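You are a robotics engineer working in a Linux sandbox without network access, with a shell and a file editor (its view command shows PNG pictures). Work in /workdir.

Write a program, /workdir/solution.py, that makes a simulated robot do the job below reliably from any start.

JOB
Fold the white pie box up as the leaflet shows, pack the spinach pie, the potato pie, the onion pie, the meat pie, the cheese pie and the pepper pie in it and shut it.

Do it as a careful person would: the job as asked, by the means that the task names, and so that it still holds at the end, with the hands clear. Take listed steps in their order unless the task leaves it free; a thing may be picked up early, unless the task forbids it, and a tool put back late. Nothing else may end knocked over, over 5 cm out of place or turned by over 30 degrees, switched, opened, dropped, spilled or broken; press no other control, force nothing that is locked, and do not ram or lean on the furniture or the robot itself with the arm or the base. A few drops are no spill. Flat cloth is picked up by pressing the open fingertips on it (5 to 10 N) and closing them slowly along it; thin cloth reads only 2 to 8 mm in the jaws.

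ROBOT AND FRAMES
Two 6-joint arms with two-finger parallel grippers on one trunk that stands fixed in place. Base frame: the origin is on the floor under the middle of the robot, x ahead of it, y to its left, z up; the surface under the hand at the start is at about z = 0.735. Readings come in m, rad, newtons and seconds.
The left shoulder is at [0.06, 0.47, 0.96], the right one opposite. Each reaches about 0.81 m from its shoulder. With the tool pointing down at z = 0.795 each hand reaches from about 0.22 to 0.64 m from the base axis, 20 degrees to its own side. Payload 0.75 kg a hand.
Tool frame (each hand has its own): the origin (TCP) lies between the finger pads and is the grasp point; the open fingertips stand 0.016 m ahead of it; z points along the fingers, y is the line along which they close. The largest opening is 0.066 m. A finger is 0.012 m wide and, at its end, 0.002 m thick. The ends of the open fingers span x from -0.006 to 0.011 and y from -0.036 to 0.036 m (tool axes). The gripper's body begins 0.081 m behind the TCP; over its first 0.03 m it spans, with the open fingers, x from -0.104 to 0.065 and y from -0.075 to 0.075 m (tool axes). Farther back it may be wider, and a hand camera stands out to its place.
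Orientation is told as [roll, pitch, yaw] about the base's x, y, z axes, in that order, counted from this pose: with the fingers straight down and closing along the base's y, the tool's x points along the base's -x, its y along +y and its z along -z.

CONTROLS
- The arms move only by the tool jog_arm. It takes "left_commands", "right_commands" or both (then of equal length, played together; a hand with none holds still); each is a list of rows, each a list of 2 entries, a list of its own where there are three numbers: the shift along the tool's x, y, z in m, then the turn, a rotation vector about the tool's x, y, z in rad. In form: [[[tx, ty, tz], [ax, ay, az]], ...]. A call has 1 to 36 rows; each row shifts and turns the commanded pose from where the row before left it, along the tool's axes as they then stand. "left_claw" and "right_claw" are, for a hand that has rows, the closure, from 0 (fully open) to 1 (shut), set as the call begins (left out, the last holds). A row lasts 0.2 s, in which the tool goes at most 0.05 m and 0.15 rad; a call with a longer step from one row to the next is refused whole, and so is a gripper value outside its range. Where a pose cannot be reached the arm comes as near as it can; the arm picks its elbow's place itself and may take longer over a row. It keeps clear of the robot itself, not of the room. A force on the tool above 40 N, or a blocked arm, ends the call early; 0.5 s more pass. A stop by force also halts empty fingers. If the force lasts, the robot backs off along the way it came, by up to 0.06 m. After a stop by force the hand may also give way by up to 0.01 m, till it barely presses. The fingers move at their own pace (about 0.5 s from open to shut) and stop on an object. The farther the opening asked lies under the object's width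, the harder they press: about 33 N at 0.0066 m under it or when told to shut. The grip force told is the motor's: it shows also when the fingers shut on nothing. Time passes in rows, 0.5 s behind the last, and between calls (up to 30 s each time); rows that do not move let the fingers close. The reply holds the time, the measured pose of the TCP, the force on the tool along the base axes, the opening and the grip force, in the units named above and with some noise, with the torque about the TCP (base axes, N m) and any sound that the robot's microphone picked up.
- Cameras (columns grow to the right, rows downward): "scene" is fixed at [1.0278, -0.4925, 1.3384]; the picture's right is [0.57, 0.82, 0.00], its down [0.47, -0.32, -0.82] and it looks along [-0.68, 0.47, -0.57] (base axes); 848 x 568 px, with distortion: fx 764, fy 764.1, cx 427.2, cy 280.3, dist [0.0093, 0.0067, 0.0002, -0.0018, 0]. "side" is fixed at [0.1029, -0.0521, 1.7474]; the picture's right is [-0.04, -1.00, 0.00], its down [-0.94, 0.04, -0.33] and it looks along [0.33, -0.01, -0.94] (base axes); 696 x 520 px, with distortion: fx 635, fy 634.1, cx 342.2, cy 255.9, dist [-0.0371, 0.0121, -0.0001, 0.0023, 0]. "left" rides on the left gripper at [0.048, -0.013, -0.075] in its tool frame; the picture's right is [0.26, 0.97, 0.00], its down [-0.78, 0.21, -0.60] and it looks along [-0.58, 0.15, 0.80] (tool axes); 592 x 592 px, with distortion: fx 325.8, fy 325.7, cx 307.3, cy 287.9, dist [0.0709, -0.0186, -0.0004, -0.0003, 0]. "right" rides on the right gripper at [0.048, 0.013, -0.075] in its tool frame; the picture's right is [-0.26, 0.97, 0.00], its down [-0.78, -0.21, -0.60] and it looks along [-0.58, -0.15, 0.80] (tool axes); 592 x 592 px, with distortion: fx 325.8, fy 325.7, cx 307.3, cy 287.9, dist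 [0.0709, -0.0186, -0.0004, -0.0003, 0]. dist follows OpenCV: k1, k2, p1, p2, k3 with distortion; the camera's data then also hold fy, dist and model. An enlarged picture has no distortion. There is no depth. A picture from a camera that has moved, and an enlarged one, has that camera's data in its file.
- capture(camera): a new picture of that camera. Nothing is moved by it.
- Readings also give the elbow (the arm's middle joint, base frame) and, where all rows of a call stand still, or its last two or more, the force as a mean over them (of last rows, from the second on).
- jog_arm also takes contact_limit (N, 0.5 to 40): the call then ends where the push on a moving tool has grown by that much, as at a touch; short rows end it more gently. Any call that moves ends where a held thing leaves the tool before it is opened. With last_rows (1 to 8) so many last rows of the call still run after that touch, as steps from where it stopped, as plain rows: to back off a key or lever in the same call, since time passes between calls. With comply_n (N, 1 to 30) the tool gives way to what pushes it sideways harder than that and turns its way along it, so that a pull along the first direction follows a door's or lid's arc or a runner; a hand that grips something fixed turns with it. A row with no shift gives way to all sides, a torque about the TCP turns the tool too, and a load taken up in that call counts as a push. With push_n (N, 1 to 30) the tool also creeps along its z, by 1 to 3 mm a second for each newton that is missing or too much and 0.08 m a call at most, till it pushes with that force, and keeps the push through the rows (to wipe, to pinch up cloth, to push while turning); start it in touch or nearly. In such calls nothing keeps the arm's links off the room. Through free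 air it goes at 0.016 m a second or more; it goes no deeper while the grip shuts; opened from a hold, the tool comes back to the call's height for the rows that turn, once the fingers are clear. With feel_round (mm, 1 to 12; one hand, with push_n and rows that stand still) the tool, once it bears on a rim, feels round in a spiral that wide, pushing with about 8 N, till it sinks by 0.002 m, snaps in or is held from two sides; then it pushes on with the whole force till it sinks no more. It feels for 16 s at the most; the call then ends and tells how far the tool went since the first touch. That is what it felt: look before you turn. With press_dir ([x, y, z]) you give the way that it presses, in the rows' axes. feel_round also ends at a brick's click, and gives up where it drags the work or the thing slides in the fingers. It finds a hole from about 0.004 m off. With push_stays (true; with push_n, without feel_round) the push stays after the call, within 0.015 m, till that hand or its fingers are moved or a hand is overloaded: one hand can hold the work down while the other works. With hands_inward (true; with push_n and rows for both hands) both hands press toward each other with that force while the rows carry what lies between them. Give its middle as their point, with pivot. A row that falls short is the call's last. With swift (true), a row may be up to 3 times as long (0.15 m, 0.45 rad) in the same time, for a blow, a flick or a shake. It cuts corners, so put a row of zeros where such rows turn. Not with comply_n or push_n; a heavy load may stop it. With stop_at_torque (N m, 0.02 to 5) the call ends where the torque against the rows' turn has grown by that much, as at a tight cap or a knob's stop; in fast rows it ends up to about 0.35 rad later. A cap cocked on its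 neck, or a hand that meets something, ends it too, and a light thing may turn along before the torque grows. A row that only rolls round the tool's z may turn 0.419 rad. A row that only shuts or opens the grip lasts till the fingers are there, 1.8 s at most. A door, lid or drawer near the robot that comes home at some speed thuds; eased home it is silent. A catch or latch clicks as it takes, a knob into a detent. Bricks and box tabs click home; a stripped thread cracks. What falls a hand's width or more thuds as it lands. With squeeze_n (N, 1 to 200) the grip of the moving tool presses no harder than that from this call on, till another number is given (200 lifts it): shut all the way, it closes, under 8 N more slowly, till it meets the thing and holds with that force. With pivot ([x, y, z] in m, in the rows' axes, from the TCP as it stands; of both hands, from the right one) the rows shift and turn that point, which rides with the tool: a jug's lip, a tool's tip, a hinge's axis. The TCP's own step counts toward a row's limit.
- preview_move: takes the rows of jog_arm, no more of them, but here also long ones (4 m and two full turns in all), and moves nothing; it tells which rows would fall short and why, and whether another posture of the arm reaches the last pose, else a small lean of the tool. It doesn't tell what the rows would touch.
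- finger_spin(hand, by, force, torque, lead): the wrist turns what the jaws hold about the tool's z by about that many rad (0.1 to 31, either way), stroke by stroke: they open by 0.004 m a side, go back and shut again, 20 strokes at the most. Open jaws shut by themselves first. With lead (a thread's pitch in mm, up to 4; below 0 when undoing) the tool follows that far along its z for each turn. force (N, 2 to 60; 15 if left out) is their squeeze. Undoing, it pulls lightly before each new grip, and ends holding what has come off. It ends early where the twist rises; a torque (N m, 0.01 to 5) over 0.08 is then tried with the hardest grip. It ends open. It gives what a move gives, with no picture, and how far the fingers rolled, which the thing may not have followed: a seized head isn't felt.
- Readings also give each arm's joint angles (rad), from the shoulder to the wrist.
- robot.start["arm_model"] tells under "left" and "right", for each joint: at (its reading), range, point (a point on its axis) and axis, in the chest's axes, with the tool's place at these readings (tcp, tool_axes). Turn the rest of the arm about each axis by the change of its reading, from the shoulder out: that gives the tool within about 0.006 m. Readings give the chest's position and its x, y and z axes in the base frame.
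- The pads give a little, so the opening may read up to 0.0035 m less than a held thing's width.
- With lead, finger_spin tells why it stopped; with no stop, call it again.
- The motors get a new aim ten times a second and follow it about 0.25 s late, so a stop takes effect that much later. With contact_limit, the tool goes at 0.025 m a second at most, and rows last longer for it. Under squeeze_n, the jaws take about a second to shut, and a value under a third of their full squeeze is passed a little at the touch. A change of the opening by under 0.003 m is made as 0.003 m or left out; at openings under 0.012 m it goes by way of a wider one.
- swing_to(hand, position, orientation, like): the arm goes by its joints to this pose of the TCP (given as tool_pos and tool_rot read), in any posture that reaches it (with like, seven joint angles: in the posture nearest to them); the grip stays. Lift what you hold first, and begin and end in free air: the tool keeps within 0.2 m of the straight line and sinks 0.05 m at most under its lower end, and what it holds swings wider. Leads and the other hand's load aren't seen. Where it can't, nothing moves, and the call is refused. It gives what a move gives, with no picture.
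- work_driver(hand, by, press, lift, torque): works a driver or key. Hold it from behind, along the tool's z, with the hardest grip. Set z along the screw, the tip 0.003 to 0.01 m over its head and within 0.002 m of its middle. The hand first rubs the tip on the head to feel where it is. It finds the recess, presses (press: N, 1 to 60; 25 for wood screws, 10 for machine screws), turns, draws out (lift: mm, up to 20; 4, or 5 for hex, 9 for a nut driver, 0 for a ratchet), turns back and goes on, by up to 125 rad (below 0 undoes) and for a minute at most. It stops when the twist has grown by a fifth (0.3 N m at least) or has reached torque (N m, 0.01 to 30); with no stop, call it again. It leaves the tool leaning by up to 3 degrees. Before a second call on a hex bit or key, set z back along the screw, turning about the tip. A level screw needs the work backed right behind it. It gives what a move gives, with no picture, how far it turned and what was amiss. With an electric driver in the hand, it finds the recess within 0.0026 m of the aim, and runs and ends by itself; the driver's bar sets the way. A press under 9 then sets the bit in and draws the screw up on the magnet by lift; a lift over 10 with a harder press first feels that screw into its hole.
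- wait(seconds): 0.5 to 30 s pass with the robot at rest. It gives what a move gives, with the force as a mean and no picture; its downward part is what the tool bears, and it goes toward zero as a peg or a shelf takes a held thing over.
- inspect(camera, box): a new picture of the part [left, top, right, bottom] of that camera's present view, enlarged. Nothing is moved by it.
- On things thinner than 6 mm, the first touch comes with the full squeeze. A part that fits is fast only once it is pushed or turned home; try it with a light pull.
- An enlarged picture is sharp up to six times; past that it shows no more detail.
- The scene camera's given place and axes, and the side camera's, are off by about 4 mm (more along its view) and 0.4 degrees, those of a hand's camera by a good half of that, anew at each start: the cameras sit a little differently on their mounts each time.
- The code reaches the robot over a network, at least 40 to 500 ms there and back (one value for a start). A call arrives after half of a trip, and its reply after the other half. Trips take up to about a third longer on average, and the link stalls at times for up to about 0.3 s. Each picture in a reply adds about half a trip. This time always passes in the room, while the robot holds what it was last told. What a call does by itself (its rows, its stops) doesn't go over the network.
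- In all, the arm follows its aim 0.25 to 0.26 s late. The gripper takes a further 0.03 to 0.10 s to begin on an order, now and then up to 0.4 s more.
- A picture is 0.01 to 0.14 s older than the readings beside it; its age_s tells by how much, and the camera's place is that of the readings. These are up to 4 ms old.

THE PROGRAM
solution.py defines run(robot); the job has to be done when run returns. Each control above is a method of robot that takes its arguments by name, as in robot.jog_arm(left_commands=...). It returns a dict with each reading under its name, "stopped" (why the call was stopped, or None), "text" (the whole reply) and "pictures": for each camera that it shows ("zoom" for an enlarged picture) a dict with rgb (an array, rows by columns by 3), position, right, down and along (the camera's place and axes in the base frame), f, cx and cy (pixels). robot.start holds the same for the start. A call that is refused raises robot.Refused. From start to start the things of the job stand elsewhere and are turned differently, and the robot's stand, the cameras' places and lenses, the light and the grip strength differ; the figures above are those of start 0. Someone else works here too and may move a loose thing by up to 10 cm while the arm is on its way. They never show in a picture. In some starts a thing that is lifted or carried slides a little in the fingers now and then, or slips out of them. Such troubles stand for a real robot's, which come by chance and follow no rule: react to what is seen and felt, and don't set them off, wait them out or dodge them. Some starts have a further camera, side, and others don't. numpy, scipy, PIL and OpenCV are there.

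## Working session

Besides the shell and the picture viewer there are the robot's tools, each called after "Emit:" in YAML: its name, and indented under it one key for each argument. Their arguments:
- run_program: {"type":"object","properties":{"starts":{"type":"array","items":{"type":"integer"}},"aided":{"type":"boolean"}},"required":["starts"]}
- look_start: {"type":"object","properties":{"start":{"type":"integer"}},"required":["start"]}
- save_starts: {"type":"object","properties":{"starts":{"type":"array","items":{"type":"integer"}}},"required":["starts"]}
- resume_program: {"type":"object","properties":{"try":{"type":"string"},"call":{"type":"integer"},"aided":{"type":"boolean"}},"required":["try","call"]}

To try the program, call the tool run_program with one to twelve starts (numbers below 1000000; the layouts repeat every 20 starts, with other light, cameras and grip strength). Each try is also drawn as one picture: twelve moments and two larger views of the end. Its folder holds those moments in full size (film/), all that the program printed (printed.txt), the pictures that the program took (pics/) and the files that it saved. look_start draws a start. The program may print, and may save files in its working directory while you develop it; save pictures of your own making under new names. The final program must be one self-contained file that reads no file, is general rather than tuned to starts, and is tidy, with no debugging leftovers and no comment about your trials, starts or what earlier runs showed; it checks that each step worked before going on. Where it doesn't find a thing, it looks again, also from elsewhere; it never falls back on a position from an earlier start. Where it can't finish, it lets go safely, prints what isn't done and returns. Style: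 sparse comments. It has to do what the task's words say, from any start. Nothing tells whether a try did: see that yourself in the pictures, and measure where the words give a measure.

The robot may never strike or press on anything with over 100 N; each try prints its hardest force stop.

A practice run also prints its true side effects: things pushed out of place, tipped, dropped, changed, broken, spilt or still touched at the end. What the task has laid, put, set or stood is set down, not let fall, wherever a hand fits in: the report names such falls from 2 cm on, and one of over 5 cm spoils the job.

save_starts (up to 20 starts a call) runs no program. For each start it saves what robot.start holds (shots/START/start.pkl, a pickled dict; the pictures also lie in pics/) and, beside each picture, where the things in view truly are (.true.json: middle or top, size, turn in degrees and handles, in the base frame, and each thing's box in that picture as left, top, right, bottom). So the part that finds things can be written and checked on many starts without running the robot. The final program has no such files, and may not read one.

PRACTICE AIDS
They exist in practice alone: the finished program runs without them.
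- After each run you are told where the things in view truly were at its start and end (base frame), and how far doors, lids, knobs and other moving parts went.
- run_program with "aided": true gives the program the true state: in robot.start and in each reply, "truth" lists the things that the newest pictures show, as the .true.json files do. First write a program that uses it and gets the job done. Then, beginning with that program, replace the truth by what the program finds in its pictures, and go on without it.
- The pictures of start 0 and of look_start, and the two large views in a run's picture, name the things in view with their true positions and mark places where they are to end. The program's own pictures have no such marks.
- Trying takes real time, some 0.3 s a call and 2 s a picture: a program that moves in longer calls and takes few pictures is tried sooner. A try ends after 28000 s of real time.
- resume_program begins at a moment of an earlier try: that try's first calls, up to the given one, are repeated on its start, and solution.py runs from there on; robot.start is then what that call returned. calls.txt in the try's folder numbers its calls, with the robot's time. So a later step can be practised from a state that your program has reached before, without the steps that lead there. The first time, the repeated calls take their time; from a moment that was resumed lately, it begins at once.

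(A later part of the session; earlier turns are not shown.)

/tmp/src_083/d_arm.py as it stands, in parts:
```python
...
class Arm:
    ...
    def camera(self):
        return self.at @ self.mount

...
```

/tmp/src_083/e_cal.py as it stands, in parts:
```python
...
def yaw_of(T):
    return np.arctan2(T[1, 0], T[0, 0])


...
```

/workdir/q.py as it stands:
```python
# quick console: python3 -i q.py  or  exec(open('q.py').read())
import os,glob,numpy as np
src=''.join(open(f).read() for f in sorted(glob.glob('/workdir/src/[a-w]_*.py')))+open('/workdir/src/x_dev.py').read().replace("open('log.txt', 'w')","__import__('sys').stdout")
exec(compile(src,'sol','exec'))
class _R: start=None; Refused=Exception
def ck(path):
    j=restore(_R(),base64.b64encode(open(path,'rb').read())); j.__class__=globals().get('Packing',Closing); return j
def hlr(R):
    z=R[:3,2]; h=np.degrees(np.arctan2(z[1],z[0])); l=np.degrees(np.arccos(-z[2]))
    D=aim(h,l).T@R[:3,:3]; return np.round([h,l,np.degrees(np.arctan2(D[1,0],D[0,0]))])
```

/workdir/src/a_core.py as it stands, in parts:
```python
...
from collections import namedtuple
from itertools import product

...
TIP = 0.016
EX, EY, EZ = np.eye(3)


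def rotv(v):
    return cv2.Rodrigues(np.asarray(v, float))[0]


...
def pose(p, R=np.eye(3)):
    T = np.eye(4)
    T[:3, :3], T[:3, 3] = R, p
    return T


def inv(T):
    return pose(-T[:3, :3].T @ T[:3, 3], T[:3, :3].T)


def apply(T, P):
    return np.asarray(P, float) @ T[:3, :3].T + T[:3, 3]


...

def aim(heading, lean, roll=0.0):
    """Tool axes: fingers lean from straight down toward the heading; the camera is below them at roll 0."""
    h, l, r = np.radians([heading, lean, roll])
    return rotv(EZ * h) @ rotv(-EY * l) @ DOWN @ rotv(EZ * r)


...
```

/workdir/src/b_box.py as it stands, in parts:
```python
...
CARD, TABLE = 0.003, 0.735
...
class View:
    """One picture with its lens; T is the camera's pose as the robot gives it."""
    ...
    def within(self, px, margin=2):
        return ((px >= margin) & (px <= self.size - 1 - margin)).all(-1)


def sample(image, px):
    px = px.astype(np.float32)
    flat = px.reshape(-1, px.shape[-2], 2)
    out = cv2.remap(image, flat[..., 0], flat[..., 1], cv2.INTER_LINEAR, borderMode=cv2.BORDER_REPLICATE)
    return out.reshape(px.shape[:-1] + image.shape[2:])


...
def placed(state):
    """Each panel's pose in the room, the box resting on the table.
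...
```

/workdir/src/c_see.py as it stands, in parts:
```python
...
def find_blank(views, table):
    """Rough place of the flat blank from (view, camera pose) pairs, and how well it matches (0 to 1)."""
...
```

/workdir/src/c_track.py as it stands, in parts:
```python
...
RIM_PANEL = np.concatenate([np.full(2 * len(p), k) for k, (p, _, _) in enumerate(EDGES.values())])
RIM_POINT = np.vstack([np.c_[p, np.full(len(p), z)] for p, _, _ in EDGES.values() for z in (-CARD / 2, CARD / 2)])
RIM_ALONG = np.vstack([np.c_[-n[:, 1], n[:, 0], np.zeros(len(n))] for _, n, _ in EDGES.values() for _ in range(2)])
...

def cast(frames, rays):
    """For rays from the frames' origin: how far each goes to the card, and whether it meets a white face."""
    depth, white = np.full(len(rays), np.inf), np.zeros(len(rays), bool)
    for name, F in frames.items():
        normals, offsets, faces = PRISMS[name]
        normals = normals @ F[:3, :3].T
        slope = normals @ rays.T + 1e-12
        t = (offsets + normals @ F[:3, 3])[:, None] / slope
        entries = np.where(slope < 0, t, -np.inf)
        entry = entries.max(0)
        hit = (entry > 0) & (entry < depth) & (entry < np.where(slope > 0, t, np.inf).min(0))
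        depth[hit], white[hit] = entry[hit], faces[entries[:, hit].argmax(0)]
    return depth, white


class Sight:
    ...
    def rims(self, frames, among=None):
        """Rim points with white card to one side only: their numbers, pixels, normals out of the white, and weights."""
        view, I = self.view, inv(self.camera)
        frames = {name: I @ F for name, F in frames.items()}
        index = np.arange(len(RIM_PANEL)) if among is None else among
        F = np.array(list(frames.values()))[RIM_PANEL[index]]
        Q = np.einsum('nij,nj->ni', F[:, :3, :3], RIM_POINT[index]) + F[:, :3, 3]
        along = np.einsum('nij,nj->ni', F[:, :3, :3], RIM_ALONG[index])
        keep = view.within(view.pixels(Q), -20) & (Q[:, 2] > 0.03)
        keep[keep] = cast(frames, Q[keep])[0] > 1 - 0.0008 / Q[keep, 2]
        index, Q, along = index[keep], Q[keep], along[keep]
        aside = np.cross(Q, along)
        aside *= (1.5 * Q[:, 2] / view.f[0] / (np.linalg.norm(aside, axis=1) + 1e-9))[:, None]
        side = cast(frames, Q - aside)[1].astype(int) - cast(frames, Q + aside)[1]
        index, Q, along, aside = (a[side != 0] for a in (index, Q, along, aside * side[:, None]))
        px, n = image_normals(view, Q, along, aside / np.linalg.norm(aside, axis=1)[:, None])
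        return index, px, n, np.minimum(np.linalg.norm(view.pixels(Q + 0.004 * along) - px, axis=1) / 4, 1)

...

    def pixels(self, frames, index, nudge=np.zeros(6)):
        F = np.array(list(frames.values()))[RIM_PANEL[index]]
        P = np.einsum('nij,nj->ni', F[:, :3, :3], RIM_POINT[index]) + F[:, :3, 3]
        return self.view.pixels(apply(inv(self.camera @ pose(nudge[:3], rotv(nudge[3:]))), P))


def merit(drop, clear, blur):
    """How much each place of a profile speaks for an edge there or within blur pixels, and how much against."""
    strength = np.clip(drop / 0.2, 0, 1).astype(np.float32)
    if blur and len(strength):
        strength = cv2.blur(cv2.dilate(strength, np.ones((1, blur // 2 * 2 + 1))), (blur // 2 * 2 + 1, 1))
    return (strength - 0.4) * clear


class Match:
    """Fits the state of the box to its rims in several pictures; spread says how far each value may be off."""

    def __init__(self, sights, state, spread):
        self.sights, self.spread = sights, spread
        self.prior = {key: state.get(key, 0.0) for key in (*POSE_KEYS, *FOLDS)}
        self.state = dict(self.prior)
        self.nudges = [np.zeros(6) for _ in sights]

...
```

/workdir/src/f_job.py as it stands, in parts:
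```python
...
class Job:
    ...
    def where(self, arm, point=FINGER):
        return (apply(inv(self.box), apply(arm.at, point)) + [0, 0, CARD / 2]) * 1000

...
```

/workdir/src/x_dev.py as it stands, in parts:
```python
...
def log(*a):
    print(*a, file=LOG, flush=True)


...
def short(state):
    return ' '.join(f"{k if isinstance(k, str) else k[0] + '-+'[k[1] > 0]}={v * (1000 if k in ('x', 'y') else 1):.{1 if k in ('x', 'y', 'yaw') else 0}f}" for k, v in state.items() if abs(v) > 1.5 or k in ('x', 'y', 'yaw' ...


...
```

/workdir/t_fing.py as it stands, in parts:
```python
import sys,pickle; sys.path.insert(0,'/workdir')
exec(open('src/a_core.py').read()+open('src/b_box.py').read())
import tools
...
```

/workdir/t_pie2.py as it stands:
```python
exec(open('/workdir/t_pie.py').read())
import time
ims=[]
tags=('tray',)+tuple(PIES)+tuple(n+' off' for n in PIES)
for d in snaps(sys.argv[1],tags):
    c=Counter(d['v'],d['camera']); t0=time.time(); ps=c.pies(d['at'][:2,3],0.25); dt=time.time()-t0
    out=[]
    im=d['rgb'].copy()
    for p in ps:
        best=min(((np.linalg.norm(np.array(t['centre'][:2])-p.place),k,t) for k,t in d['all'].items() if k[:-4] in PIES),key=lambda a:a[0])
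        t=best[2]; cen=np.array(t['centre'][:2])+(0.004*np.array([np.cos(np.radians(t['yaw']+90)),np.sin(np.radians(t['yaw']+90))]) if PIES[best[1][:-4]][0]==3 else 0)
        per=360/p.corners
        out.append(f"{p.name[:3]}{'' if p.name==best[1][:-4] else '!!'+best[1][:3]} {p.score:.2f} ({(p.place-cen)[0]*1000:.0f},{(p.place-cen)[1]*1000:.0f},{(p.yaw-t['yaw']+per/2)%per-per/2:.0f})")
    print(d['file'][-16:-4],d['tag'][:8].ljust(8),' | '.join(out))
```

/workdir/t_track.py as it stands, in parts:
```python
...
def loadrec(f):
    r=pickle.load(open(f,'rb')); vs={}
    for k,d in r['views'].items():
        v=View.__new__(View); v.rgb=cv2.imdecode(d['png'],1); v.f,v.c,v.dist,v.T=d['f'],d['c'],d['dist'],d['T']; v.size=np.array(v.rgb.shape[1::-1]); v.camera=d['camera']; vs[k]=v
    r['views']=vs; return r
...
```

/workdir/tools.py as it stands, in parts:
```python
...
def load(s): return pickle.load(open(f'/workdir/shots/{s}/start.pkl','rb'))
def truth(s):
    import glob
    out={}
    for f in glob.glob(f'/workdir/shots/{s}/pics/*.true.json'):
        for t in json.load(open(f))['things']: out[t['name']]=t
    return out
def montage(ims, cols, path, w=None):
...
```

View /workdir/pics/m0.png

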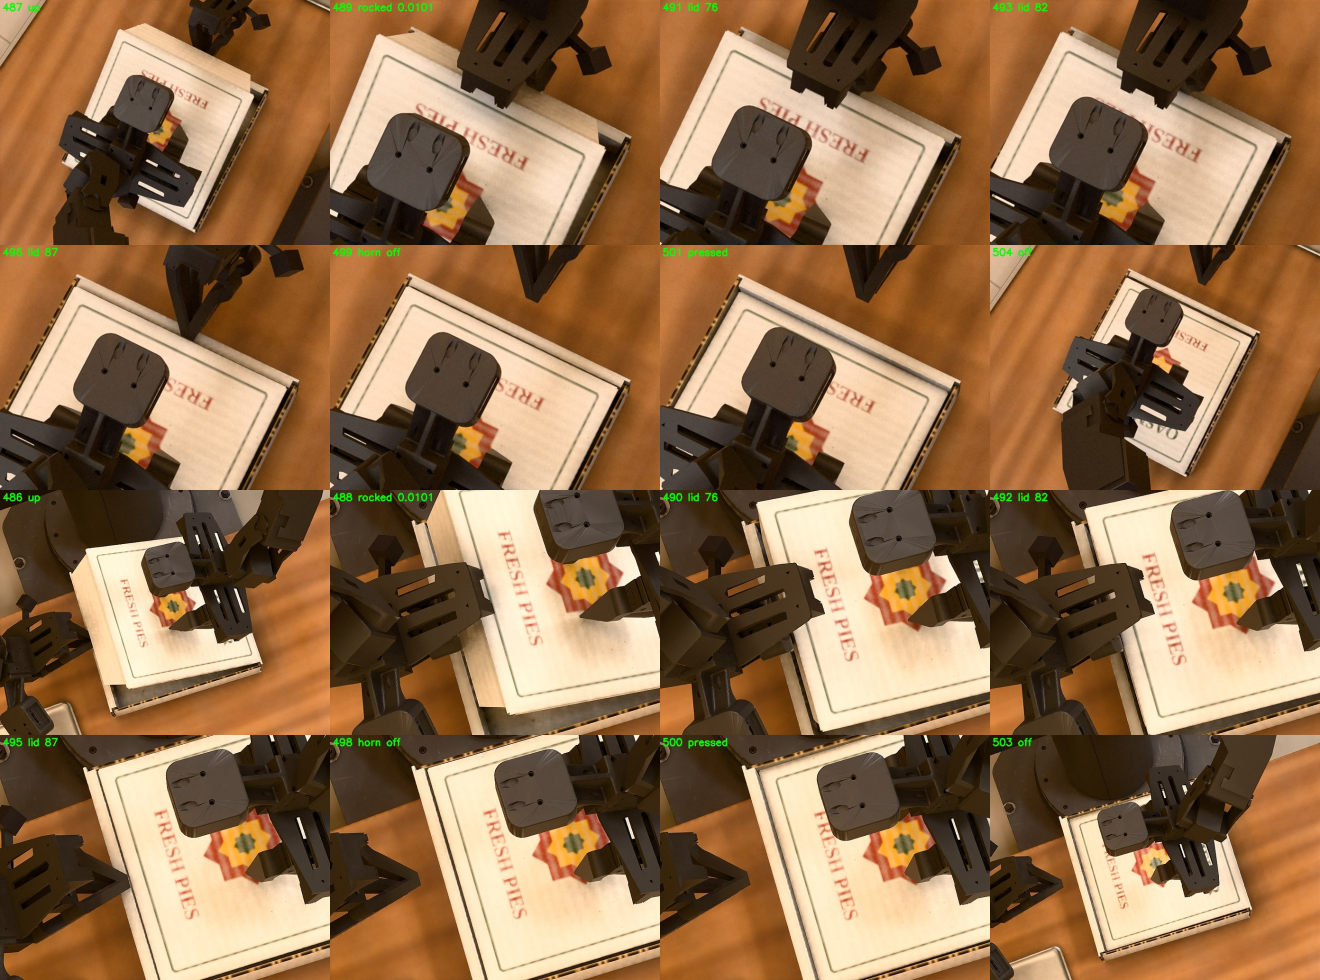

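```bash
cd /workdir && cat > /tmp/a.py <<'E'
exec(open('/workdir/t_track.py').read())
ims=[]
for s in (25,27,23):
    r=loadrec(sorted(glob.glob(f'runs/084_start{s}/rec*'))[-1])
    print(s,short(r['true']))
    for k in ('lid','back wall','lid flap','front wall'):
        t=r['all'].get(k); print('  ',k,{a:b for a,b in t.items() if a not in('name','box','handles')} if t else None)
    ims+=[r['views']['right'].rgb,cv2.resize(r['views']['scene'].rgb,(592,592*r['views']['scene'].rgb.shape[0]//r['views']['scene'].rgb.shape[1]))]
montage(ims,2,'pics/m0.png',w=500)
E
python3 /tmp/a.py
```

```text
25 side-=89 ear-=90 front=89 top=82 inner=97 wing-=95 lid=91 lip=88 x=379.4 y=-5.9 yaw=1.0
   lid {'centre': [0.379, 0.001, 0.783], 'moves': 'turns', 'axis': [1.0, 0.02, 0.0], 'pivot': [0.378, 0.093, 0.779], 'now': 90.6, 'shut_open': [90.0, 0.0], 'n': 512}
   back wall {'centre': [0.379, 0.11, 0.75], 'moves': 'turns', 'axis': [1.0, 0.01, 0.0], 'pivot': [0.379, 0.093, 0.736], 'now': 37.7, 'shut_open': [90.0, 0.0], 'n': 475}
   lid flap {'centre': [0.381, -0.091, 0.77], 'moves': 'turns', 'axis': [1.0, 0.02, 0.0], 'pivot': [0.381, -0.09, 0.787], 'now': 88.1, 'shut_open': [90.0, 0.0], 'n': 512}
   front wall {'centre': [0.381, -0.103, 0.758], 'moves': 'turns', 'axis': [-1.0, -0.02, 0.0], 'pivot': [0.381, -0.103, 0.736], 'now': 89.4, 'shut_open': [90.0, 0.0], 'n': 512}
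27 side-=92 ear-=90 front=89 lid=92 wing-=96 top=80 inner=99 lip=88 x=388.3 y=-14.2 yaw=-3.9
   lid {'centre': [0.389, -0.009, 0.776], 'moves': 'turns', 'axis': [1.0, -0.07, 0.0], 'pivot': [0.395, 0.082, 0.779], 'now': 92.2, 'shut_open': [90.0, 0.0], 'n': 511}
   back wall {'centre': [0.396, 0.101, 0.75], 'moves': 'turns', 'axis': [1.0, -0.06, 0.0], 'pivot': [0.395, 0.084, 0.736], 'now': 38.0, 'shut_open': [90.0, 0.0], 'n': 473}
   lid flap {'centre': [0.382, -0.1, 0.756], 'moves': 'turns', 'axis': [1.0, -0.07, 0.0], 'pivot': [0.382, -0.1, 0.773], 'now': 88.0, 'shut_open': [90.0, 0.0], 'n': 511}
   front wall {'centre': [0.382, -0.111, 0.758], 'moves': 'turns', 'axis': [-1.0, 0.07, 0.0], 'pivot': [0.382, -0.11, 0.736], 'now': 89.4, 'shut_open': [90.0, 0.0], 'n': 511}
23 side-=91 ear-=90 front=89 top=82 inner=97 wing-=95 lid=92 lip=88 x=391.2 y=-10.8 yaw=-0.1
   lid {'centre': [0.391, -0.005, 0.776], 'moves': 'turns', 'axis': [1.0, 0.0, 0.0], 'pivot': [0.391, 0.086, 0.779], 'now': 92.4, 'shut_open': [90.0, 0.0], 'n': 510}
   back wall {'centre': [0.392, 0.102, 0.75], 'moves': 'turns', 'axis': [1.0, -0.02, 0.0], 'pivot': [0.391, 0.085, 0.736], 'now': 39.1, 'shut_open': [90.0, 0.0], 'n': 470}
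   lid flap {'centre': [0.391, -0.097, 0.756], 'moves': 'turns', 'axis': [1.0, 0.0, 0.0], 'pivot': [0.391, -0.097, 0.773], 'now': 87.8, 'shut_open': [90.0, 0.0], 'n': 510}
   front wall {'centre': [0.391, -0.107, 0.758], 'moves': 'turns', 'axis': [-1.0, 0.0, 0.0], 'pivot': [0.391, -0.107, 0.736], 'now': 89.4, 'shut_open': [90.0, 0.0], 'n': 510}
```

View /workdir/pics/m0.png

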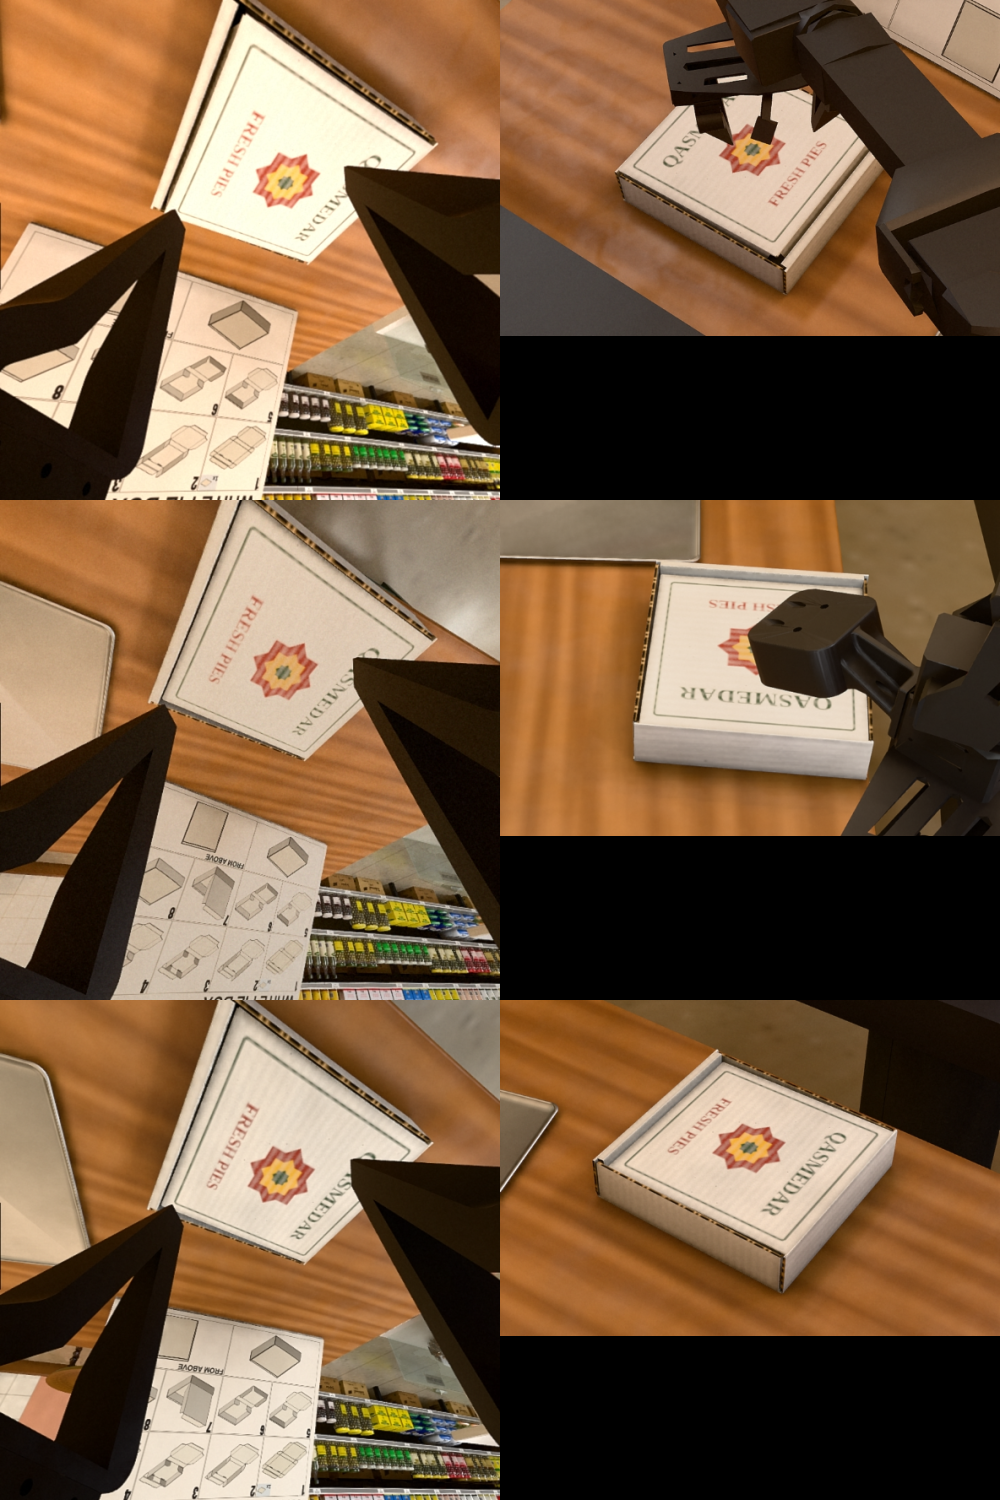

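```bash
cd /workdir && cat > /tmp/a.py <<'E'
import sys; sys.path.insert(0,'/workdir')
from tools import *
for s in range(20):
    T=truth(s); b=T['white pie box']; st=load(s)
    if s==0: print([k for k in T if 'box' not in k])
    def ext(t):
        a=np.radians(t['yaw']); R=np.array([[np.cos(a),-np.sin(a)],[np.sin(a),np.cos(a)]]); h=np.array(t['size'][:2])/2
        P=np.array([[i,j] for i in(-1,1) for j in(-1,1)])*h@R.T+t['centre'][:2]; return np.round(np.r_[P.min(0),P.max(0)][[0,2,1,3]]*1000).astype(int).tolist()
    tr=[t for k,t in T.items() if 'tray' in k or 'sheet' in k]; sd=[t for k,t in T.items() if 'leaflet' in k or 'stand' in k]
    print(s,'box',b['centre'],b['yaw'],'tray',[(ext(t),t['yaw']) for t in tr],'stand',[(ext(t),t['yaw']) for t in sd],'side' in st['pictures'],np.round(st['pictures']['scene']['position'],2).tolist())
E
python3 /tmp/a.py
```

```text
['spinach pie', 'potato pie', 'onion pie', 'meat pie', 'cheese pie', 'pepper pie', 'pierced wind cover', 'bowl grommet', 'brass shaft sleeve', 'clay pipe bowl', 'baking tray']
0 box [0.386, 0.025, 0.736] -16.0 tray [([340, 612, -366, -178], -86.0)] stand [] True [1.03, -0.49, 1.34]
1 box [0.509, 0.02, 0.736] -10.0 tray [] stand [] True [0.21, -0.88, 1.37]
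2 box [0.42, 0.02, 0.736] 21.0 tray [([323, 595, -375, -187], -94.0)] stand [] True [0.94, -0.46, 1.42]
3 box [0.424, 0.06, 0.736] -7.0 tray [] stand [] True [-0.43, -0.95, 1.89]
4 box [0.408, 0.109, 0.736] 39.0 tray [([298, 590, -379, -155], -103.0)] stand [] True [0.15, 0.75, 1.42]
5 box [0.354, -0.029, 0.736] -10.0 tray [] stand [] True [1.09, 0.17, 1.32]
6 box [0.432, 0.098, 0.736] 1.0 tray [] stand [] True [-0.72, 0.65, 2.0]
7 box [0.439, 0.042, 0.736] 3.0 tray [] stand [] True [0.47, 0.62, 1.54]
8 box [0.461, 0.099, 0.736] -17.0 tray [] stand [] True [0.23, 0.79, 1.47]
9 box [0.405, 0.06, 0.736] 19.0 tray [] stand [] True [0.07, -0.5, 1.6]
10 box [0.447, 0.036, 0.736] 16.0 tray [([275, 547, -373, -185], -94.0)] stand [] True [0.2, 0.52, 1.64]
11 box [0.386, 0.034, 0.736] -20.0 tray [] stand [] True [-0.6, 0.9, 1.88]
12 box [0.427, 0.042, 0.736] -21.0 tray [] stand [] True [1.0, 0.01, 1.62]
13 box [0.437, 0.024, 0.736] -1.0 tray [([354, 622, -366, -182], -93.0)] stand [] True [0.2, 0.56, 1.56]
14 box [0.384, 0.065, 0.736] 3.0 tray [([275, 537, -336, -162], -91.0)] stand [] True [-0.35, 0.38, 1.39]
15 box [0.481, 0.016, 0.736] -4.0 tray [] stand [] True [0.78, -0.6, 1.43]
16 box [0.497, 0.028, 0.736] -12.0 tray [] stand [] True [-0.02, -0.35, 1.62]
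17 box [0.437, 0.036, 0.736] 23.0 tray [] stand [] True [0.97, 0.17, 1.57]
18 box [0.424, 0.072, 0.736] -14.0 tray [] stand [] True [-0.05, -0.39, 1.66]
19 box [0.389, 0.064, 0.736] 6.0 tray [] stand [] True [0.15, 0.74, 1.38]
```

```bash
cd /workdir && grep -h "stopped\|short" runs/084_*/log.txt | cut -c1-130 | sort | uniq -c; grep -h "^take" runs/084_*/log.txt | awk '{print $NF}' | sort | uniq -c | tr '\n' ' '; echo; grep -h -E "pinch|light|push " runs/084_*/log.txt | cut -c1-110; grep -h -E "^(left|right) (7|14)" runs/084_*/log.txt; head -c 1500 runs/084_start27/calls.txt; cat > /tmp/a.py <<'E'
exec(open('/workdir/q.py').read())
import tools
for s in range(20):
    st=tools.load(s); vs={k:View(p) for k,p in st['pictures'].items()}; b=tools.truth(s)['white pie box']; out=[]
    for use in (('scene','side','left','right'),('scene','left','right'),('left','right')):
        B,sc=find_blank([(vs[k],vs[k].T) for k in use],TABLE); out.append(f"{sc:.2f} {np.linalg.norm(B[:2,3]-b['centre'][:2])*1000:.0f}mm {np.degrees(yaw_of(B))-b['yaw']:.0f}")
    print(s,' | '.join(out))
E
python3 /tmp/a.py
```

```text
      1 stopped: stopped in row 19 (left hand): the force on the tool passed its limit at 40 N (the readings are from after the stop); th
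      1 stopped: stopped in row 2 (left hand): the force on the tool passed its limit at 40 N (the readings are from after the stop); the
      1 stopped: stopped in row 2 (right hand): the held thing left the tool; the commanded pose is now the measured one
      1 stopped: stopped in row 3 (right hand): the held thing left the tool; the commanded pose is now the measured one
      1 stopped: stopped in row 4 (left hand): the force on the tool passed its limit at 40 N (the readings are from after the stop); the
      1 stopped: stopped in row 4 (right hand): the held thing left the tool; the commanded pose is now the measured one
      5 0.0018      32 0.0019       5 0.002       6 0.0022       1 0.0024       1 0.0034       1 0.011 
@ 180 pinch 0.0081 side-=90 ear-=90 front=90 heel-=96 top=69 inner=111 ear+=90 x=397.4 y=83.7 yaw=-0.2 z -1 ti
@ 183 light 0.0084 side-=91 ear-=90 front=90 heel-=96 top=66 inner=113 ear+=90 x=397.9 y=84.1 yaw=0.0 z -1 til
look 190 pinched CHANGE ear-=-4 top=-2 side+=5 ear+=12 x=-12.5 y=4.2 yaw=0.2
@ 198 push 8 0.0084 22.4 [-38.8 -93.1  10.8] [ 42.9 -98.8  47.9] side-=90 ear-=90 front=90 top=68 inner=112 si
@ 200 push 15 0.0084 21.8 [-38.7 -93.6  10.5] [ 42.7 -98.8  47.4] side-=90 ear-=90 front=90 top=73 inner=108 s
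@ 202 push 21 0.0084 22.0 [-38.8 -94.3   9.4] [ 42.6 -98.6  46.3] side-=90 ear-=90 front=90 top=83 inner=98 si
@ 180 pinch 0.0082 side-=91 ear-=90 front=90 top=71 inner=110 heel-=95 ear+=90 x=408.5 y=82.0 yaw=0.2 z -1 til
@ 183 light 0.0085 side-=90 ear-=90 front=90 top=70 inner=110 heel-=95 ear+=90 x=408.1 y=81.7 yaw=-0.1 z -1 ti
look 190 pinched CHANGE ear-=4 top=2 inner=-2 side+=6 ear+=8 x=-1.6 y=1.9 yaw=0.1
@ 197 push 8 0.0085 22.7 [-44.1 -91.5  15.4] [ 41.  -99.   45.6] side-=90 ear-=90 front=90 top=81 inner=100 he
@ 180 pinch 0.0082 side-=91 ear-=90 front=91 top=57 inner=122 heel-=96 ear+=90 x=404.6 y=78.2 yaw=0.9 z -1 til
@ 183 light 0.0091 side-=91 ear-=90 front=91 top=57 inner=121 heel-=96 ear+=90 x=404.0 y=78.0 yaw=0.8 z -1 til
look 190 pinched CHANGE top=-9 inner=8 side+=6 x=-4.2 y=-2.0 yaw=0.0
@ 199 push 8 0.0084 22.1 [-42.6 -91.3   7. ] [ 39.6 -98.4  44.3] side-=91 ear-=90 front=91 top=60 inner=119 si
@ 201 push 15 0.0084 22.0 [-42.6 -91.3   6.8] [ 39.5 -98.2  44.1] side-=91 ear-=90 front=90 top=62 inner=117 s
@ 203 push 21 0.0084 22.2 [-42.7 -91.5   6.2] [ 39.6 -97.8  43.8] side-=91 ear-=90 front=90 top=66 inner=114 s
@ 205 push 27 0.0084 22.4 [-42.8 -91.4   5.4] [ 39.3 -97.2  43. ] side-=91 ear-=90 front=90 top=76 inner=105 s
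@ 207 push 33 0.0084 22.4 [-42.5 -91.5   4.3] [ 39.4 -96.8  42.2] side-=91 ear-=90 front=90 top=82 inner=98 si
@ 180 pinch 0.0084 side-=91 heel-=98 ear-=90 front=90 top=70 ear+=90 inner=110 x=407.4 y=82.6 yaw=-0.2 z -1 ti
@ 183 light 0.0089 side-=91 heel-=98 ear-=90 front=90 top=70 ear+=90 inner=110 x=406.4 y=81.3 yaw=-0.9 z -2 ti
look 190 pinched CHANGE ear-=2 side+=7 top=2 ear+=8 inner=-2 x=-0.7 y=-2.3 yaw=-0.7
@ 198 push 8 0.0089 10.2 [-39.8 -93.   13.1] [ 40.1 -98.5  45.6] side-=90 ear-=90 front=90 heel+=95 side+=89 t
@ 180 pinch 0.0084 front=91 side-=91 top=56 ear-=90 heel-=95 ear+=90 inner=122 x=398.2 y=80.3 yaw=-0.7 z -3 ti
@ 183 light 0.0096 front=91 side-=91 top=55 ear-=90 heel-=95 ear+=90 inner=122 x=397.6 y=80.3 yaw=-1.0 z -3 ti
look 190 pinched CHANGE top=-9 ear-=-2 side+=7 ear+=13 inner=8 x=-12.2 y=1.2 yaw=-0.6
@ 199 push 8 0.0086 13.7 [-35.8 -92.3  14.9] [ 41.3 -99.   47.5] front=90 side-=91 top=67 ear-=90 heel+=90 sid
@ 201 push 15 0.0089 14.0 [-36.1 -92.5  12.9] [ 41.1 -98.   45.6] front=90 side-=91 top=82 ear-=90 heel+=90 si
right 7 0.4 [518.6  21.6  -9.3]
left 7 0.48 [422.5  60.9  -7.5]
right 14 0.6 [425.1  61.6  -7.3]
left 7 0.41 [412.4 106.   38.2]
right 14 0.44 [413.2 106.2  38.4]
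left 7 0.39 [363.7 -23.  -10. ]
left 7 0.42 [435.1  42.    2.7]
right 14 0.51 [439.2  45.4   3.3]
left 7 0.35 [382.3  61.7   1.8]
right 14 0.43 [392.7  68.4   3.3]
1 2.8 s jog_arm
2 4.7 s jog_arm
3 4.9 s capture
4 7.5 s jog_arm
5 7.7 s capture
6 11.9 s jog_arm
7 12.1 s capture
8 15.4 s jog_arm
9 15.6 s capture
10 21.2 s jog_arm
11 21.4 s capture
12 24.2 s jog_arm
13 24.4 s capture
14 27.6 s jog_arm
15 27.8 s capture
16 32.2 s jog_arm
17 35.9 s jog_arm
18 36.1 s capture
19 39.3 s jog_arm
20 39.5 s capture
21 44.3 s jog_arm
22 44.5 s capture
23 47.2 s jog_arm
24 47.4 s capture
25 53.4 s jog_arm
26 53.6 s capture
27 56.7 s jog_arm
28 56.9 s capture
29 60.5 s jog_arm
30 60.7 s capture
31 65.9 s jog_arm
32 68.6 s jog_arm
33 68.8 s capture
34 69.1 s capture
35 69.4 s inspect
36 69.7 s inspect
37 72.3 s jog_arm
38 72.5 s capture
39 76.0 s jog_arm
40 78.1 s jog_arm
41 79.4 s jog_arm
42 81.9 s jog_arm
43 83.8 s jog_arm
44 87.7 s jog_arm
45 87.9 s capture
46 93.2 s jog_arm
47 95.5 s jog_arm
48 97.2 s jog_arm
49 98.5 s jog_arm
50 100.2 s jog_arm
51 104.9 s jog_arm
52 108.8 s jog_arm
53 109.0 s capture
54 109.3 s capture
55 109.6 s inspect
56 109.9 s inspect
57 112.0 s jog_arm
58 113.3 s jog_arm
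59 115.8 s jog_arm
60 118.7 s jog_arm
61 118.9 s inspect
62 123.7 s wait
63 126.2 s jog_arm
64 127.5 s jog_arm
65 129.2 s jog_arm
66 132.6 s jog_arm
67 132.7 s inspect
68 136.2 s jog_arm
69 139.3 s jog_arm
70 142.2 s jog_arm
71 142.4 s capture
72 142.7 s capture
73 143.0 s inspect
74 143.3 s inspect
75 145.6 s jog_arm
76 146.9 s jog_arm
77 148.8 s jog_arm
78 151.1 s jog_arm
79 153.2 s jog_arm
80 153.4 s inspect
81 158.3 s wait
82 161.4 s jog_arm
83 162.7 s 0 0.77 10mm 1 | 0.75 12mm 1 | 0.55 40mm -2
1 0.66 9mm 1 | 0.44 25mm 1 | 0.48 25mm -2
2 0.76 7mm 0 | 0.67 5mm 0 | 0.54 179mm -177
3 0.77 1mm 1 | 0.68 10mm 1 | 0.60 8mm 1
4 0.67 8mm 0 | 0.65 9mm 0 | 0.58 20mm -3
5 0.72 9mm 1 | 0.71 14mm 1 | 0.50 15mm 1
6 0.81 3mm -1 | 0.80 14mm -1 | 0.54 3mm -4
7 0.78 5mm 0 | 0.74 3mm 0 | 0.53 16mm -3
8 0.90 1mm -1 | 0.84 1mm -1 | 0.55 32mm -1
9 0.70 5mm -1 | 0.55 7mm -1 | 0.51 40mm -4
10 0.83 5mm 2 | 0.73 4mm 2 | 0.62 34mm -1
11 0.78 4mm 2 | 0.70 9mm 2 | 0.49 29mm 5
12 0.83 4mm 0 | 0.70 3mm 0 | 0.61 28mm 0
13 0.90 3mm 1 | 0.85 6mm 1 | 0.73 11mm 1
14 0.87 6mm 0 | 0.72 12mm 0 | 0.53 22mm 0
15 0.74 6mm 1 | 0.63 13mm -2 | 0.46 66mm -86
16 0.85 4mm 0 | 0.75 11mm 0 | 0.58 15mm 0
17 0.74 3mm -2 | 0.64 7mm 1 | 0.62 9mm -5
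18 0.77 5mm -1 | 0.60 3mm 2 | 0.50 20mm -4
19 0.70 4mm 0 | 0.77 4mm 0 | 0.47 168mm -180
```

```bash
cd /workdir && cp -r src /tmp/src_085 && python3 - <<'E'
import re
def sub(path,a,b,count=1):
    s=open(path).read(); assert a in s,(path,a); open(path,'w').write(s.replace(a,b,count))
# ---- tracker
p='src/c_track.py'
sub(p,"return (strength - 0.4) * clear","return (strength - 0.5) * clear")
sub(p,'''    def pixels(self, frames, index, nudge=np.zeros(6)):
        F = np.array(list(frames.values()))[RIM_PANEL[index]]
        P = np.einsum('nij,nj->ni', F[:, :3, :3], RIM_POINT[index]) + F[:, :3, 3]
        return self.view.pixels(apply(inv(self.camera @ pose(nudge[:3], rotv(nudge[3:]))), P))
''','''    def pixels(self, frames, index, nudge=np.zeros(6)):
        return self.view.pixels(apply(inv(self.camera @ pose(nudge[:3], rotv(nudge[3:]))), rim_points(frames, index)))

    def edges(self):
        """For twelve directions, how much each pixel speaks for an edge nearby that faces that way."""
        dx, dy = (cv2.Sobel(self.whiteness, cv2.CV_32F, *order, scale=-3 / 8) for order in ((1, 0), (0, 1)))
        drops = [np.clip((dx * c + dy * s - 0.7 * np.abs(dy * c - dx * s)) / 0.15, 0, 1) for c, s in COMPASS[::4].astype(np.float32)]
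        return np.array([(cv2.blur(cv2.dilate(drop, np.ones((7, 7))), (7, 7)) - 0.5) * self.clear for drop in drops])
''')
sub(p,'''def cast(frames, rays):''','''def rim_points(frames, index):
    F = np.array(list(frames.values()))[RIM_PANEL[index]]
    return np.einsum('nij,nj->ni', F[:, :3, :3], RIM_POINT[index]) + F[:, :3, 3]


def cast(frames, rays):''')
sub(p,'''        F = np.array(list(frames.values()))[RIM_PANEL[index]]
        Q = np.einsum('nij,nj->ni', F[:, :3, :3], RIM_POINT[index]) + F[:, :3, 3]
        along = np.einsum('nij,nj->ni', F[:, :3, :3], RIM_ALONG[index])
''','''        Q = rim_points(frames, index)
        along = np.einsum('nij,nj->ni', np.array(list(frames.values()))[RIM_PANEL[index], :3, :3], RIM_ALONG[index])
''')
sub(p,"self.sights, self.spread = sights, spread","self.sights, self.spread = [copy(sight) for sight in sights], spread")
sub(p,'''class Match:''','''def search_table(sights, state):
    """The state in which the box, slid and turned on the table, best fits the pictures."""
    moves = np.pad(grid(0, 0.13, 0.005).reshape(-1, 1, 2), ((0, 0), (0, 0), (0, 1)))
    edges, best = [sight.edges() for sight in sights], (-np.inf, state)
    for turn in range(-24, 25, 3):
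        turned = {**state, 'yaw': state['yaw'] + turn}
        frames, score = placed(turned), np.zeros(len(moves))
        for sight, table in zip(sights, edges):
            index, _, n, weight = (part[::3] for part in sight.rims(frames))
            px = sight.view.pixels(apply(inv(sight.camera), rim_points(frames, index) + moves))
            column, row = np.moveaxis(np.clip(np.rint(px).astype(int), 0, sight.view.size - 1), -1, 0)
            score += table[(n @ COMPASS[::4].T).argmax(1), row, column] @ weight
        if score.max() > best[0]:
            dx, dy, _ = moves[score.argmax(), 0]
            best = (score.max(), {**turned, 'x': state['x'] + dx, 'y': state['y'] + dy})
    return best[1]


class Match:''')
p='src/a_core.py'
sub(p,"from itertools import product","from contextlib import suppress\nfrom copy import copy\nfrom itertools import product")
sub(p,"EX, EY, EZ = np.eye(3)\n","EX, EY, EZ = np.eye(3)\nCOMPASS = np.array([[np.cos(a), np.sin(a)] for a in np.radians(np.arange(0, 360, 7.5))])\n")
sub(p,"def aim(",'''def grid(centre, half, cell):
    steps = np.arange(-half, half + cell / 2, cell)
    return np.stack(np.meshgrid(steps, steps), -1) + centre


def apart(A, B):
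    return np.linalg.norm(A[:3, 3] - B[:3, 3])


def aim(''')
p='src/c_vpie.py'
s=open(p).read()
s=re.sub(r"COMPASS = .*\n","",s)
s=re.sub(r"def grid\(.*\n.*\n.*\n\n\n","",s)
open(p,'w').write(s)
E
cat > src/c_vpie.py <<'E'


PIE_FOOT = TABLE + 0.004
# By the number of corners: the radius through their centres, and the middle and half the height of the outline.
PIE_SHAPES = {3: (0.0146, 0.008, 0.004), 4: (0.0135, 0.011, 0.008)}
PIE_ROUND = 0.012
# Each pie's corners, and the logarithm of red over green in its filling.
PIES = {'spinach': (3, 0.02), 'potato': (3, 0.28), 'onion': (3, 0.6), 'meat': (4, 0.44), 'cheese': (4, 0.14), 'pepper': (4, 0.95)}
Pie = namedtuple('Pie', 'name corners place yaw score counter')


def pie_reach(corners, yaw, directions):
    """How far a pie with a side along yaw reaches from its middle in the given directions."""
    angles = np.radians(yaw + 90 + (np.arange(corners) + 0.5) * 360 / corners)
    return PIE_SHAPES[corners][0] * (directions @ np.array([np.cos(angles), np.sin(angles)])).max(-1) + PIE_ROUND


def distinct(pies):
    kept = []
    for pie in sorted(pies, key=lambda pie: -pie.score):
        if all(np.linalg.norm(pie.place - other.place) > 0.033 for other in kept):
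            kept.append(pie)
    return kept


class Counter:
    """A hand's picture, read for pies."""

    def __init__(self, view, camera):
        self.view, self.camera = view, camera
        self.rgb = cv2.GaussianBlur(view.rgb.astype(np.float32), (0, 0), 1) + 8
        self.dark = 0.31 * np.percentile(self.rgb[..., 0], 90)

    def colours(self, xy, height=0.009):
        """Logarithms of red, green and blue over the given places, and where these show."""
        Q = apply(inv(self.camera), np.concatenate([xy, np.full(xy.shape[:-1] + (1,), PIE_FOOT + height)], -1))
        px = self.view.pixels(Q)
        rgb = sample(self.rgb, px)
        r, g, b = np.moveaxis(np.log(rgb), -1, 0)
        return r, g, b, self.view.within(px) & (Q[..., 2] > 0.03) & (rgb[..., 0] > self.dark)

    def crust(self, xy):
        """About 1 on crust, 0 on wood and where nothing shows, -1 on tray and card."""
        r, g, b, shown = self.colours(xy)
        return ((np.clip(2 * g - r - b, 0, 0.6) / 0.6 + np.clip(r - b - 0.4, 0, 1) - 1) * shown).astype(np.float32)

    def clutter(self, xy):
        """Which share of these places shows anything but tray or card."""
        r, _, b, shown = self.colours(xy)
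        return np.mean(np.where(shown, r - b > 0.9, 0.1))

    def fit(self, near):
        field, cells = self.crust(grid(near, 0.052, 0.001)), grid(0, 0.04, 0.001) @ COMPASS.T
        slant = (near - self.camera[:2, 3]) / (self.camera[2, 3] - PIE_FOOT)
        best = (-1.0,)
        for corners, (_, _, smear) in PIE_SHAPES.items():
            for yaw in range(0, 360 // corners, 5):
                beyond = (cells - pie_reach(corners, yaw, COMPASS) - smear * np.abs(COMPASS @ slant)).max(2)
                inner, outer = (np.clip(s * beyond / 0.001, 0, 1) * (np.abs(beyond) < 0.004) for s in (-1, 1))
                crust, around = (cv2.matchTemplate(field, (ring / ring.sum()).astype(np.float32), cv2.TM_CCORR) for ring in (inner, outer))
                _, score, _, at = cv2.minMaxLoc((crust - around) / (1 - np.minimum(around, 0)))
                best = max(best, (score, corners, yaw, at))
        score, corners, yaw, at = best
        place = near + np.array(at) * 0.001 - 0.012 - slant * (PIE_SHAPES[corners][1] - 0.009)
        r, g, _, _ = self.colours(grid(place, 0.003 if corners == 3 else 0.009, 0.001), 0.016)
        name = min(PIES, key=lambda name: (PIES[name][0] != corners, abs(PIES[name][1] - np.median(r - g))))
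        return Pie(name, corners, place, yaw, score, self)

    def pies(self, centre, half):
        """The pies within half of a place, the clearest first."""
        xy, radius = grid(centre, half, 0.003), np.linalg.norm(grid(0, 0.039, 0.003), axis=2)
        kernel = ((radius > 0.014) & (radius < 0.024)) - 0.5 * ((radius > 0.031) & (radius < 0.038))
        likely = cv2.filter2D(np.maximum(self.crust(xy), 0), -1, kernel / (kernel > 0).sum(), borderType=cv2.BORDER_CONSTANT)
        found = []
        for _ in range(14):
            _, score, _, (i, j) = cv2.minMaxLoc(likely)
            if score < 0.2:
                break
            found.append(self.fit(xy[j, i]))
            likely[np.linalg.norm(xy - xy[j, i], axis=2) < 0.025] = 0
        return distinct([pie for pie in found if pie.score > 0.3])
E
python3 - <<'E'
s=open('/workdir/src/i_pack.py').read()
import re
s=re.sub(r"# Each pie's number.*\nPIES = .*\n.*\n","",s); open('/workdir/src/i_pack.py','w').write(s)
E
python3 t_pie2.py '084_start2[15]' | cut -c1-200; python3 t_pie2.py '084_start34' | cut -c1-200
```

```text
21/snap_0371 tray     pot 0.89 (11,0,0) | oni 0.86 (11,1,1) | che 0.79 (12,-0,-5) | pep 0.74 (12,-0,1) | spi 0.64 (10,-0,-1) | pot!!pep 0.54 (-65,-147,41) | pot!!spi 0.36 (65,123,49)
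21/snap_0378 spinach  spi 0.92 (9,1,-1) | pot 0.86 (11,1,0) | oni 0.63 (10,1,-4) | pot!!che 0.48 (15,3,-30) | pot!!spi 0.39 (-8,118,49) | oni!!spi 0.35 (57,100,-11)
21/snap_0397 spinach  spi 0.92 (9,1,3)
21/snap_0399 potato   oni 0.92 (11,1,1) | pot 0.87 (10,1,0) | pot!!spi 0.40 (107,-69,33)
21/snap_0411 potato o pot 0.88 (9,1,2)
21/snap_0413 onion    oni 0.89 (9,0,1) | oni 0.35 (174,11,-29)
21/snap_0428 onion of oni 0.96 (9,1,1) | pot 0.70 (10,1,2)
21/snap_0430 meat     mea 0.91 (11,1,4) | che 0.80 (13,3,-5) | oni!!pep 0.64 (18,4,-29) | oni!!spi 0.34 (32,-91,-27) | oni!!spi 0.31 (96,-92,-27)
21/snap_0444 meat off spi 0.92 (9,0,3) | mea 0.89 (10,2,2) | pot 0.86 (8,-1,2)
21/snap_0446 cheese   pep 0.88 (13,1,1) | che 0.88 (12,2,-5) | pot!!mea 0.34 (6,-75,32) | oni!!mea 0.33 (33,-97,-28) | oni!!pep 0.32 (85,16,46)
21/snap_0458 cheese o che 0.90 (10,2,0) | oni 0.88 (8,0,1) | pot 0.85 (10,1,2) | oni!!mea 0.64 (13,2,-28) | pot!!spi 0.51 (10,2,3)
21/snap_0460 pepper   pep 0.93 (11,1,1)
21/snap_0479 pepper o pep 0.91 (10,1,3) | oni 0.88 (9,1,1) | pot 0.45 (8,2,-3)
25/snap_0376 tray     oni 0.94 (5,2,2) | pep 0.80 (6,2,2) | oni 0.48 (142,93,-18) | oni 0.41 (114,117,32) | oni 0.37 (-14,156,-43) | mea!!che 0.36 (35,-65,-4) | oni 0.32 (195,42,-48)
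25/snap_0383 spinach  spi 0.98 (5,3,0) | che 0.91 (6,2,1) | mea!!pep 0.89 (6,3,-3) | mea 0.80 (5,2,-5) | spi!!pep 0.62 (-38,-137,27) | pot 0.60 (5,3,1) | oni!!mea 0.42 (-64,-16,5) | oni!!mea 0.41 (37,
25/snap_0400 spinach  spi 0.90 (5,3,1) | oni!!spi 0.34 (-78,-5,1)
25/snap_0402 potato   oni 0.92 (5,2,2) | pot 0.92 (4,3,0) | oni!!pep 0.48 (8,6,-33) | oni!!spi 0.31 (96,-86,-29)
25/snap_0414 onion    oni 0.95 (6,2,2) | pep 0.94 (7,2,2) | mea!!oni 0.42 (228,29,-13) | oni 0.37 (173,38,-43) | oni 0.31 (134,87,-13)
25/snap_0429 onion of oni 0.91 (6,4,-2) | oni 0.38 (-73,-20,58)
25/snap_0431 meat     mea 0.88 (5,4,0) | pep 0.83 (8,5,2) | pot 0.80 (4,3,2) | che 0.73 (7,5,1)
25/snap_0444 meat off spi 0.92 (6,2,1) | mea 0.86 (6,4,-2)
25/snap_0446 cheese   pep 0.91 (6,4,2) | che 0.89 (5,4,-4) | pot 0.54 (4,3,2) | oni!!pot 0.42 (-75,-24,2) | oni!!pep 0.33 (129,80,-48)
25/snap_0456 pepper   che 0.95 (2,5,3) | pep 0.92 (4,6,2) | oni!!pot 0.48 (4,3,-8) | oni!!pep 0.48 (198,98,-48) | oni!!pep 0.35 (9,-31,17) | oni!!pep 0.34 (-27,-66,-43) | che 0.31 (3,-30,-2)
25/snap_0475 pepper o pep 0.91 (6,4,1) | oni 0.75 (5,4,-2)
34/snap_0370 tray     pot 0.96 (9,3,-2) | che 0.91 (12,2,-2) | oni 0.90 (10,3,4) | pep 0.83 (12,3,4) | mea!!che 0.55 (-8,-104,-12) | mea!!pot 0.49 (9,71,-2) | mea!!che 0.35 (-6,-64,-2)
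34/snap_0377 spinach  spi 0.96 (10,3,2) | pot 0.84 (12,4,-2) | oni 0.66 (11,4,-6) | pot!!che 0.51 (14,6,-27) | oni!!pot 0.40 (1,75,-47) | oni!!spi 0.37 (-89,28,-53) | oni!!spi 0.30 (21,73,-23)
34/snap_0389 potato   pot 0.97 (10,2,-2) | oni 0.96 (11,3,0) | spi 0.92 (9,2,-1) | oni!!spi 0.46 (51,68,-16) | oni 0.37 (-45,73,-40) | oni 0.35 (79,29,50)
34/snap_0403 potato o pot 0.89 (9,1,3) | oni!!pot 0.48 (162,238,33) | oni!!pot 0.37 (117,-7,-57)
34/snap_0405 onion    oni 0.92 (10,2,0) | pot 0.78 (8,-0,-2) | oni 0.43 (78,-34,50) | oni 0.41 (-38,72,-40) | oni 0.37 (78,-1,50)
34/snap_0419 onion of oni 0.95 (8,2,3) | pot 0.65 (9,2,3) | oni 0.47 (-89,40,-42) | mea!!oni 0.42 (-75,9,3)
34/snap_0421 meat     spi 0.95 (10,3,-1) | mea 0.92 (11,2,-2) | che 0.77 (13,3,-1) | pep 0.63 (13,5,5) | oni!!spi 0.39 (-75,-51,-46) | oni!!spi 0.33 (116,60,-16)
34/snap_0435 meat off pot 0.90 (9,0,-2) | mea 0.87 (11,3,3) | oni!!mea 0.39 (114,-15,-57)
34/snap_0437 cheese   che 0.94 (11,3,-1) | pep 0.92 (12,5,5) | oni!!spi 0.45 (9,5,9) | oni!!pep 0.44 (80,29,50) | oni!!spi 0.34 (40,63,44) | oni!!mea 0.33 (36,-88,-27)
34/snap_0449 cheese o oni 0.92 (9,1,3) | pot 0.92 (9,2,-2) | che 0.89 (10,2,3) | oni!!mea 0.66 (12,4,-27) | oni 0.47 (-89,-14,-47) | oni!!che 0.42 (-73,0,3)
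34/snap_0451 pepper   pep 0.89 (11,5,5) | mea!!pep 0.40 (83,-20,-10) | oni!!mea 0.36 (41,-86,33) | pot!!mea 0.32 (-12,-81,3)
34/snap_0470 pepper o pep 0.88 (9,3,3) | oni 0.66 (8,3,-2) | oni!!pep 0.40 (121,42,-57) | oni!!pep 0.38 (120,9,-57) | oni!!pep 0.30 (200,74,-37)
```

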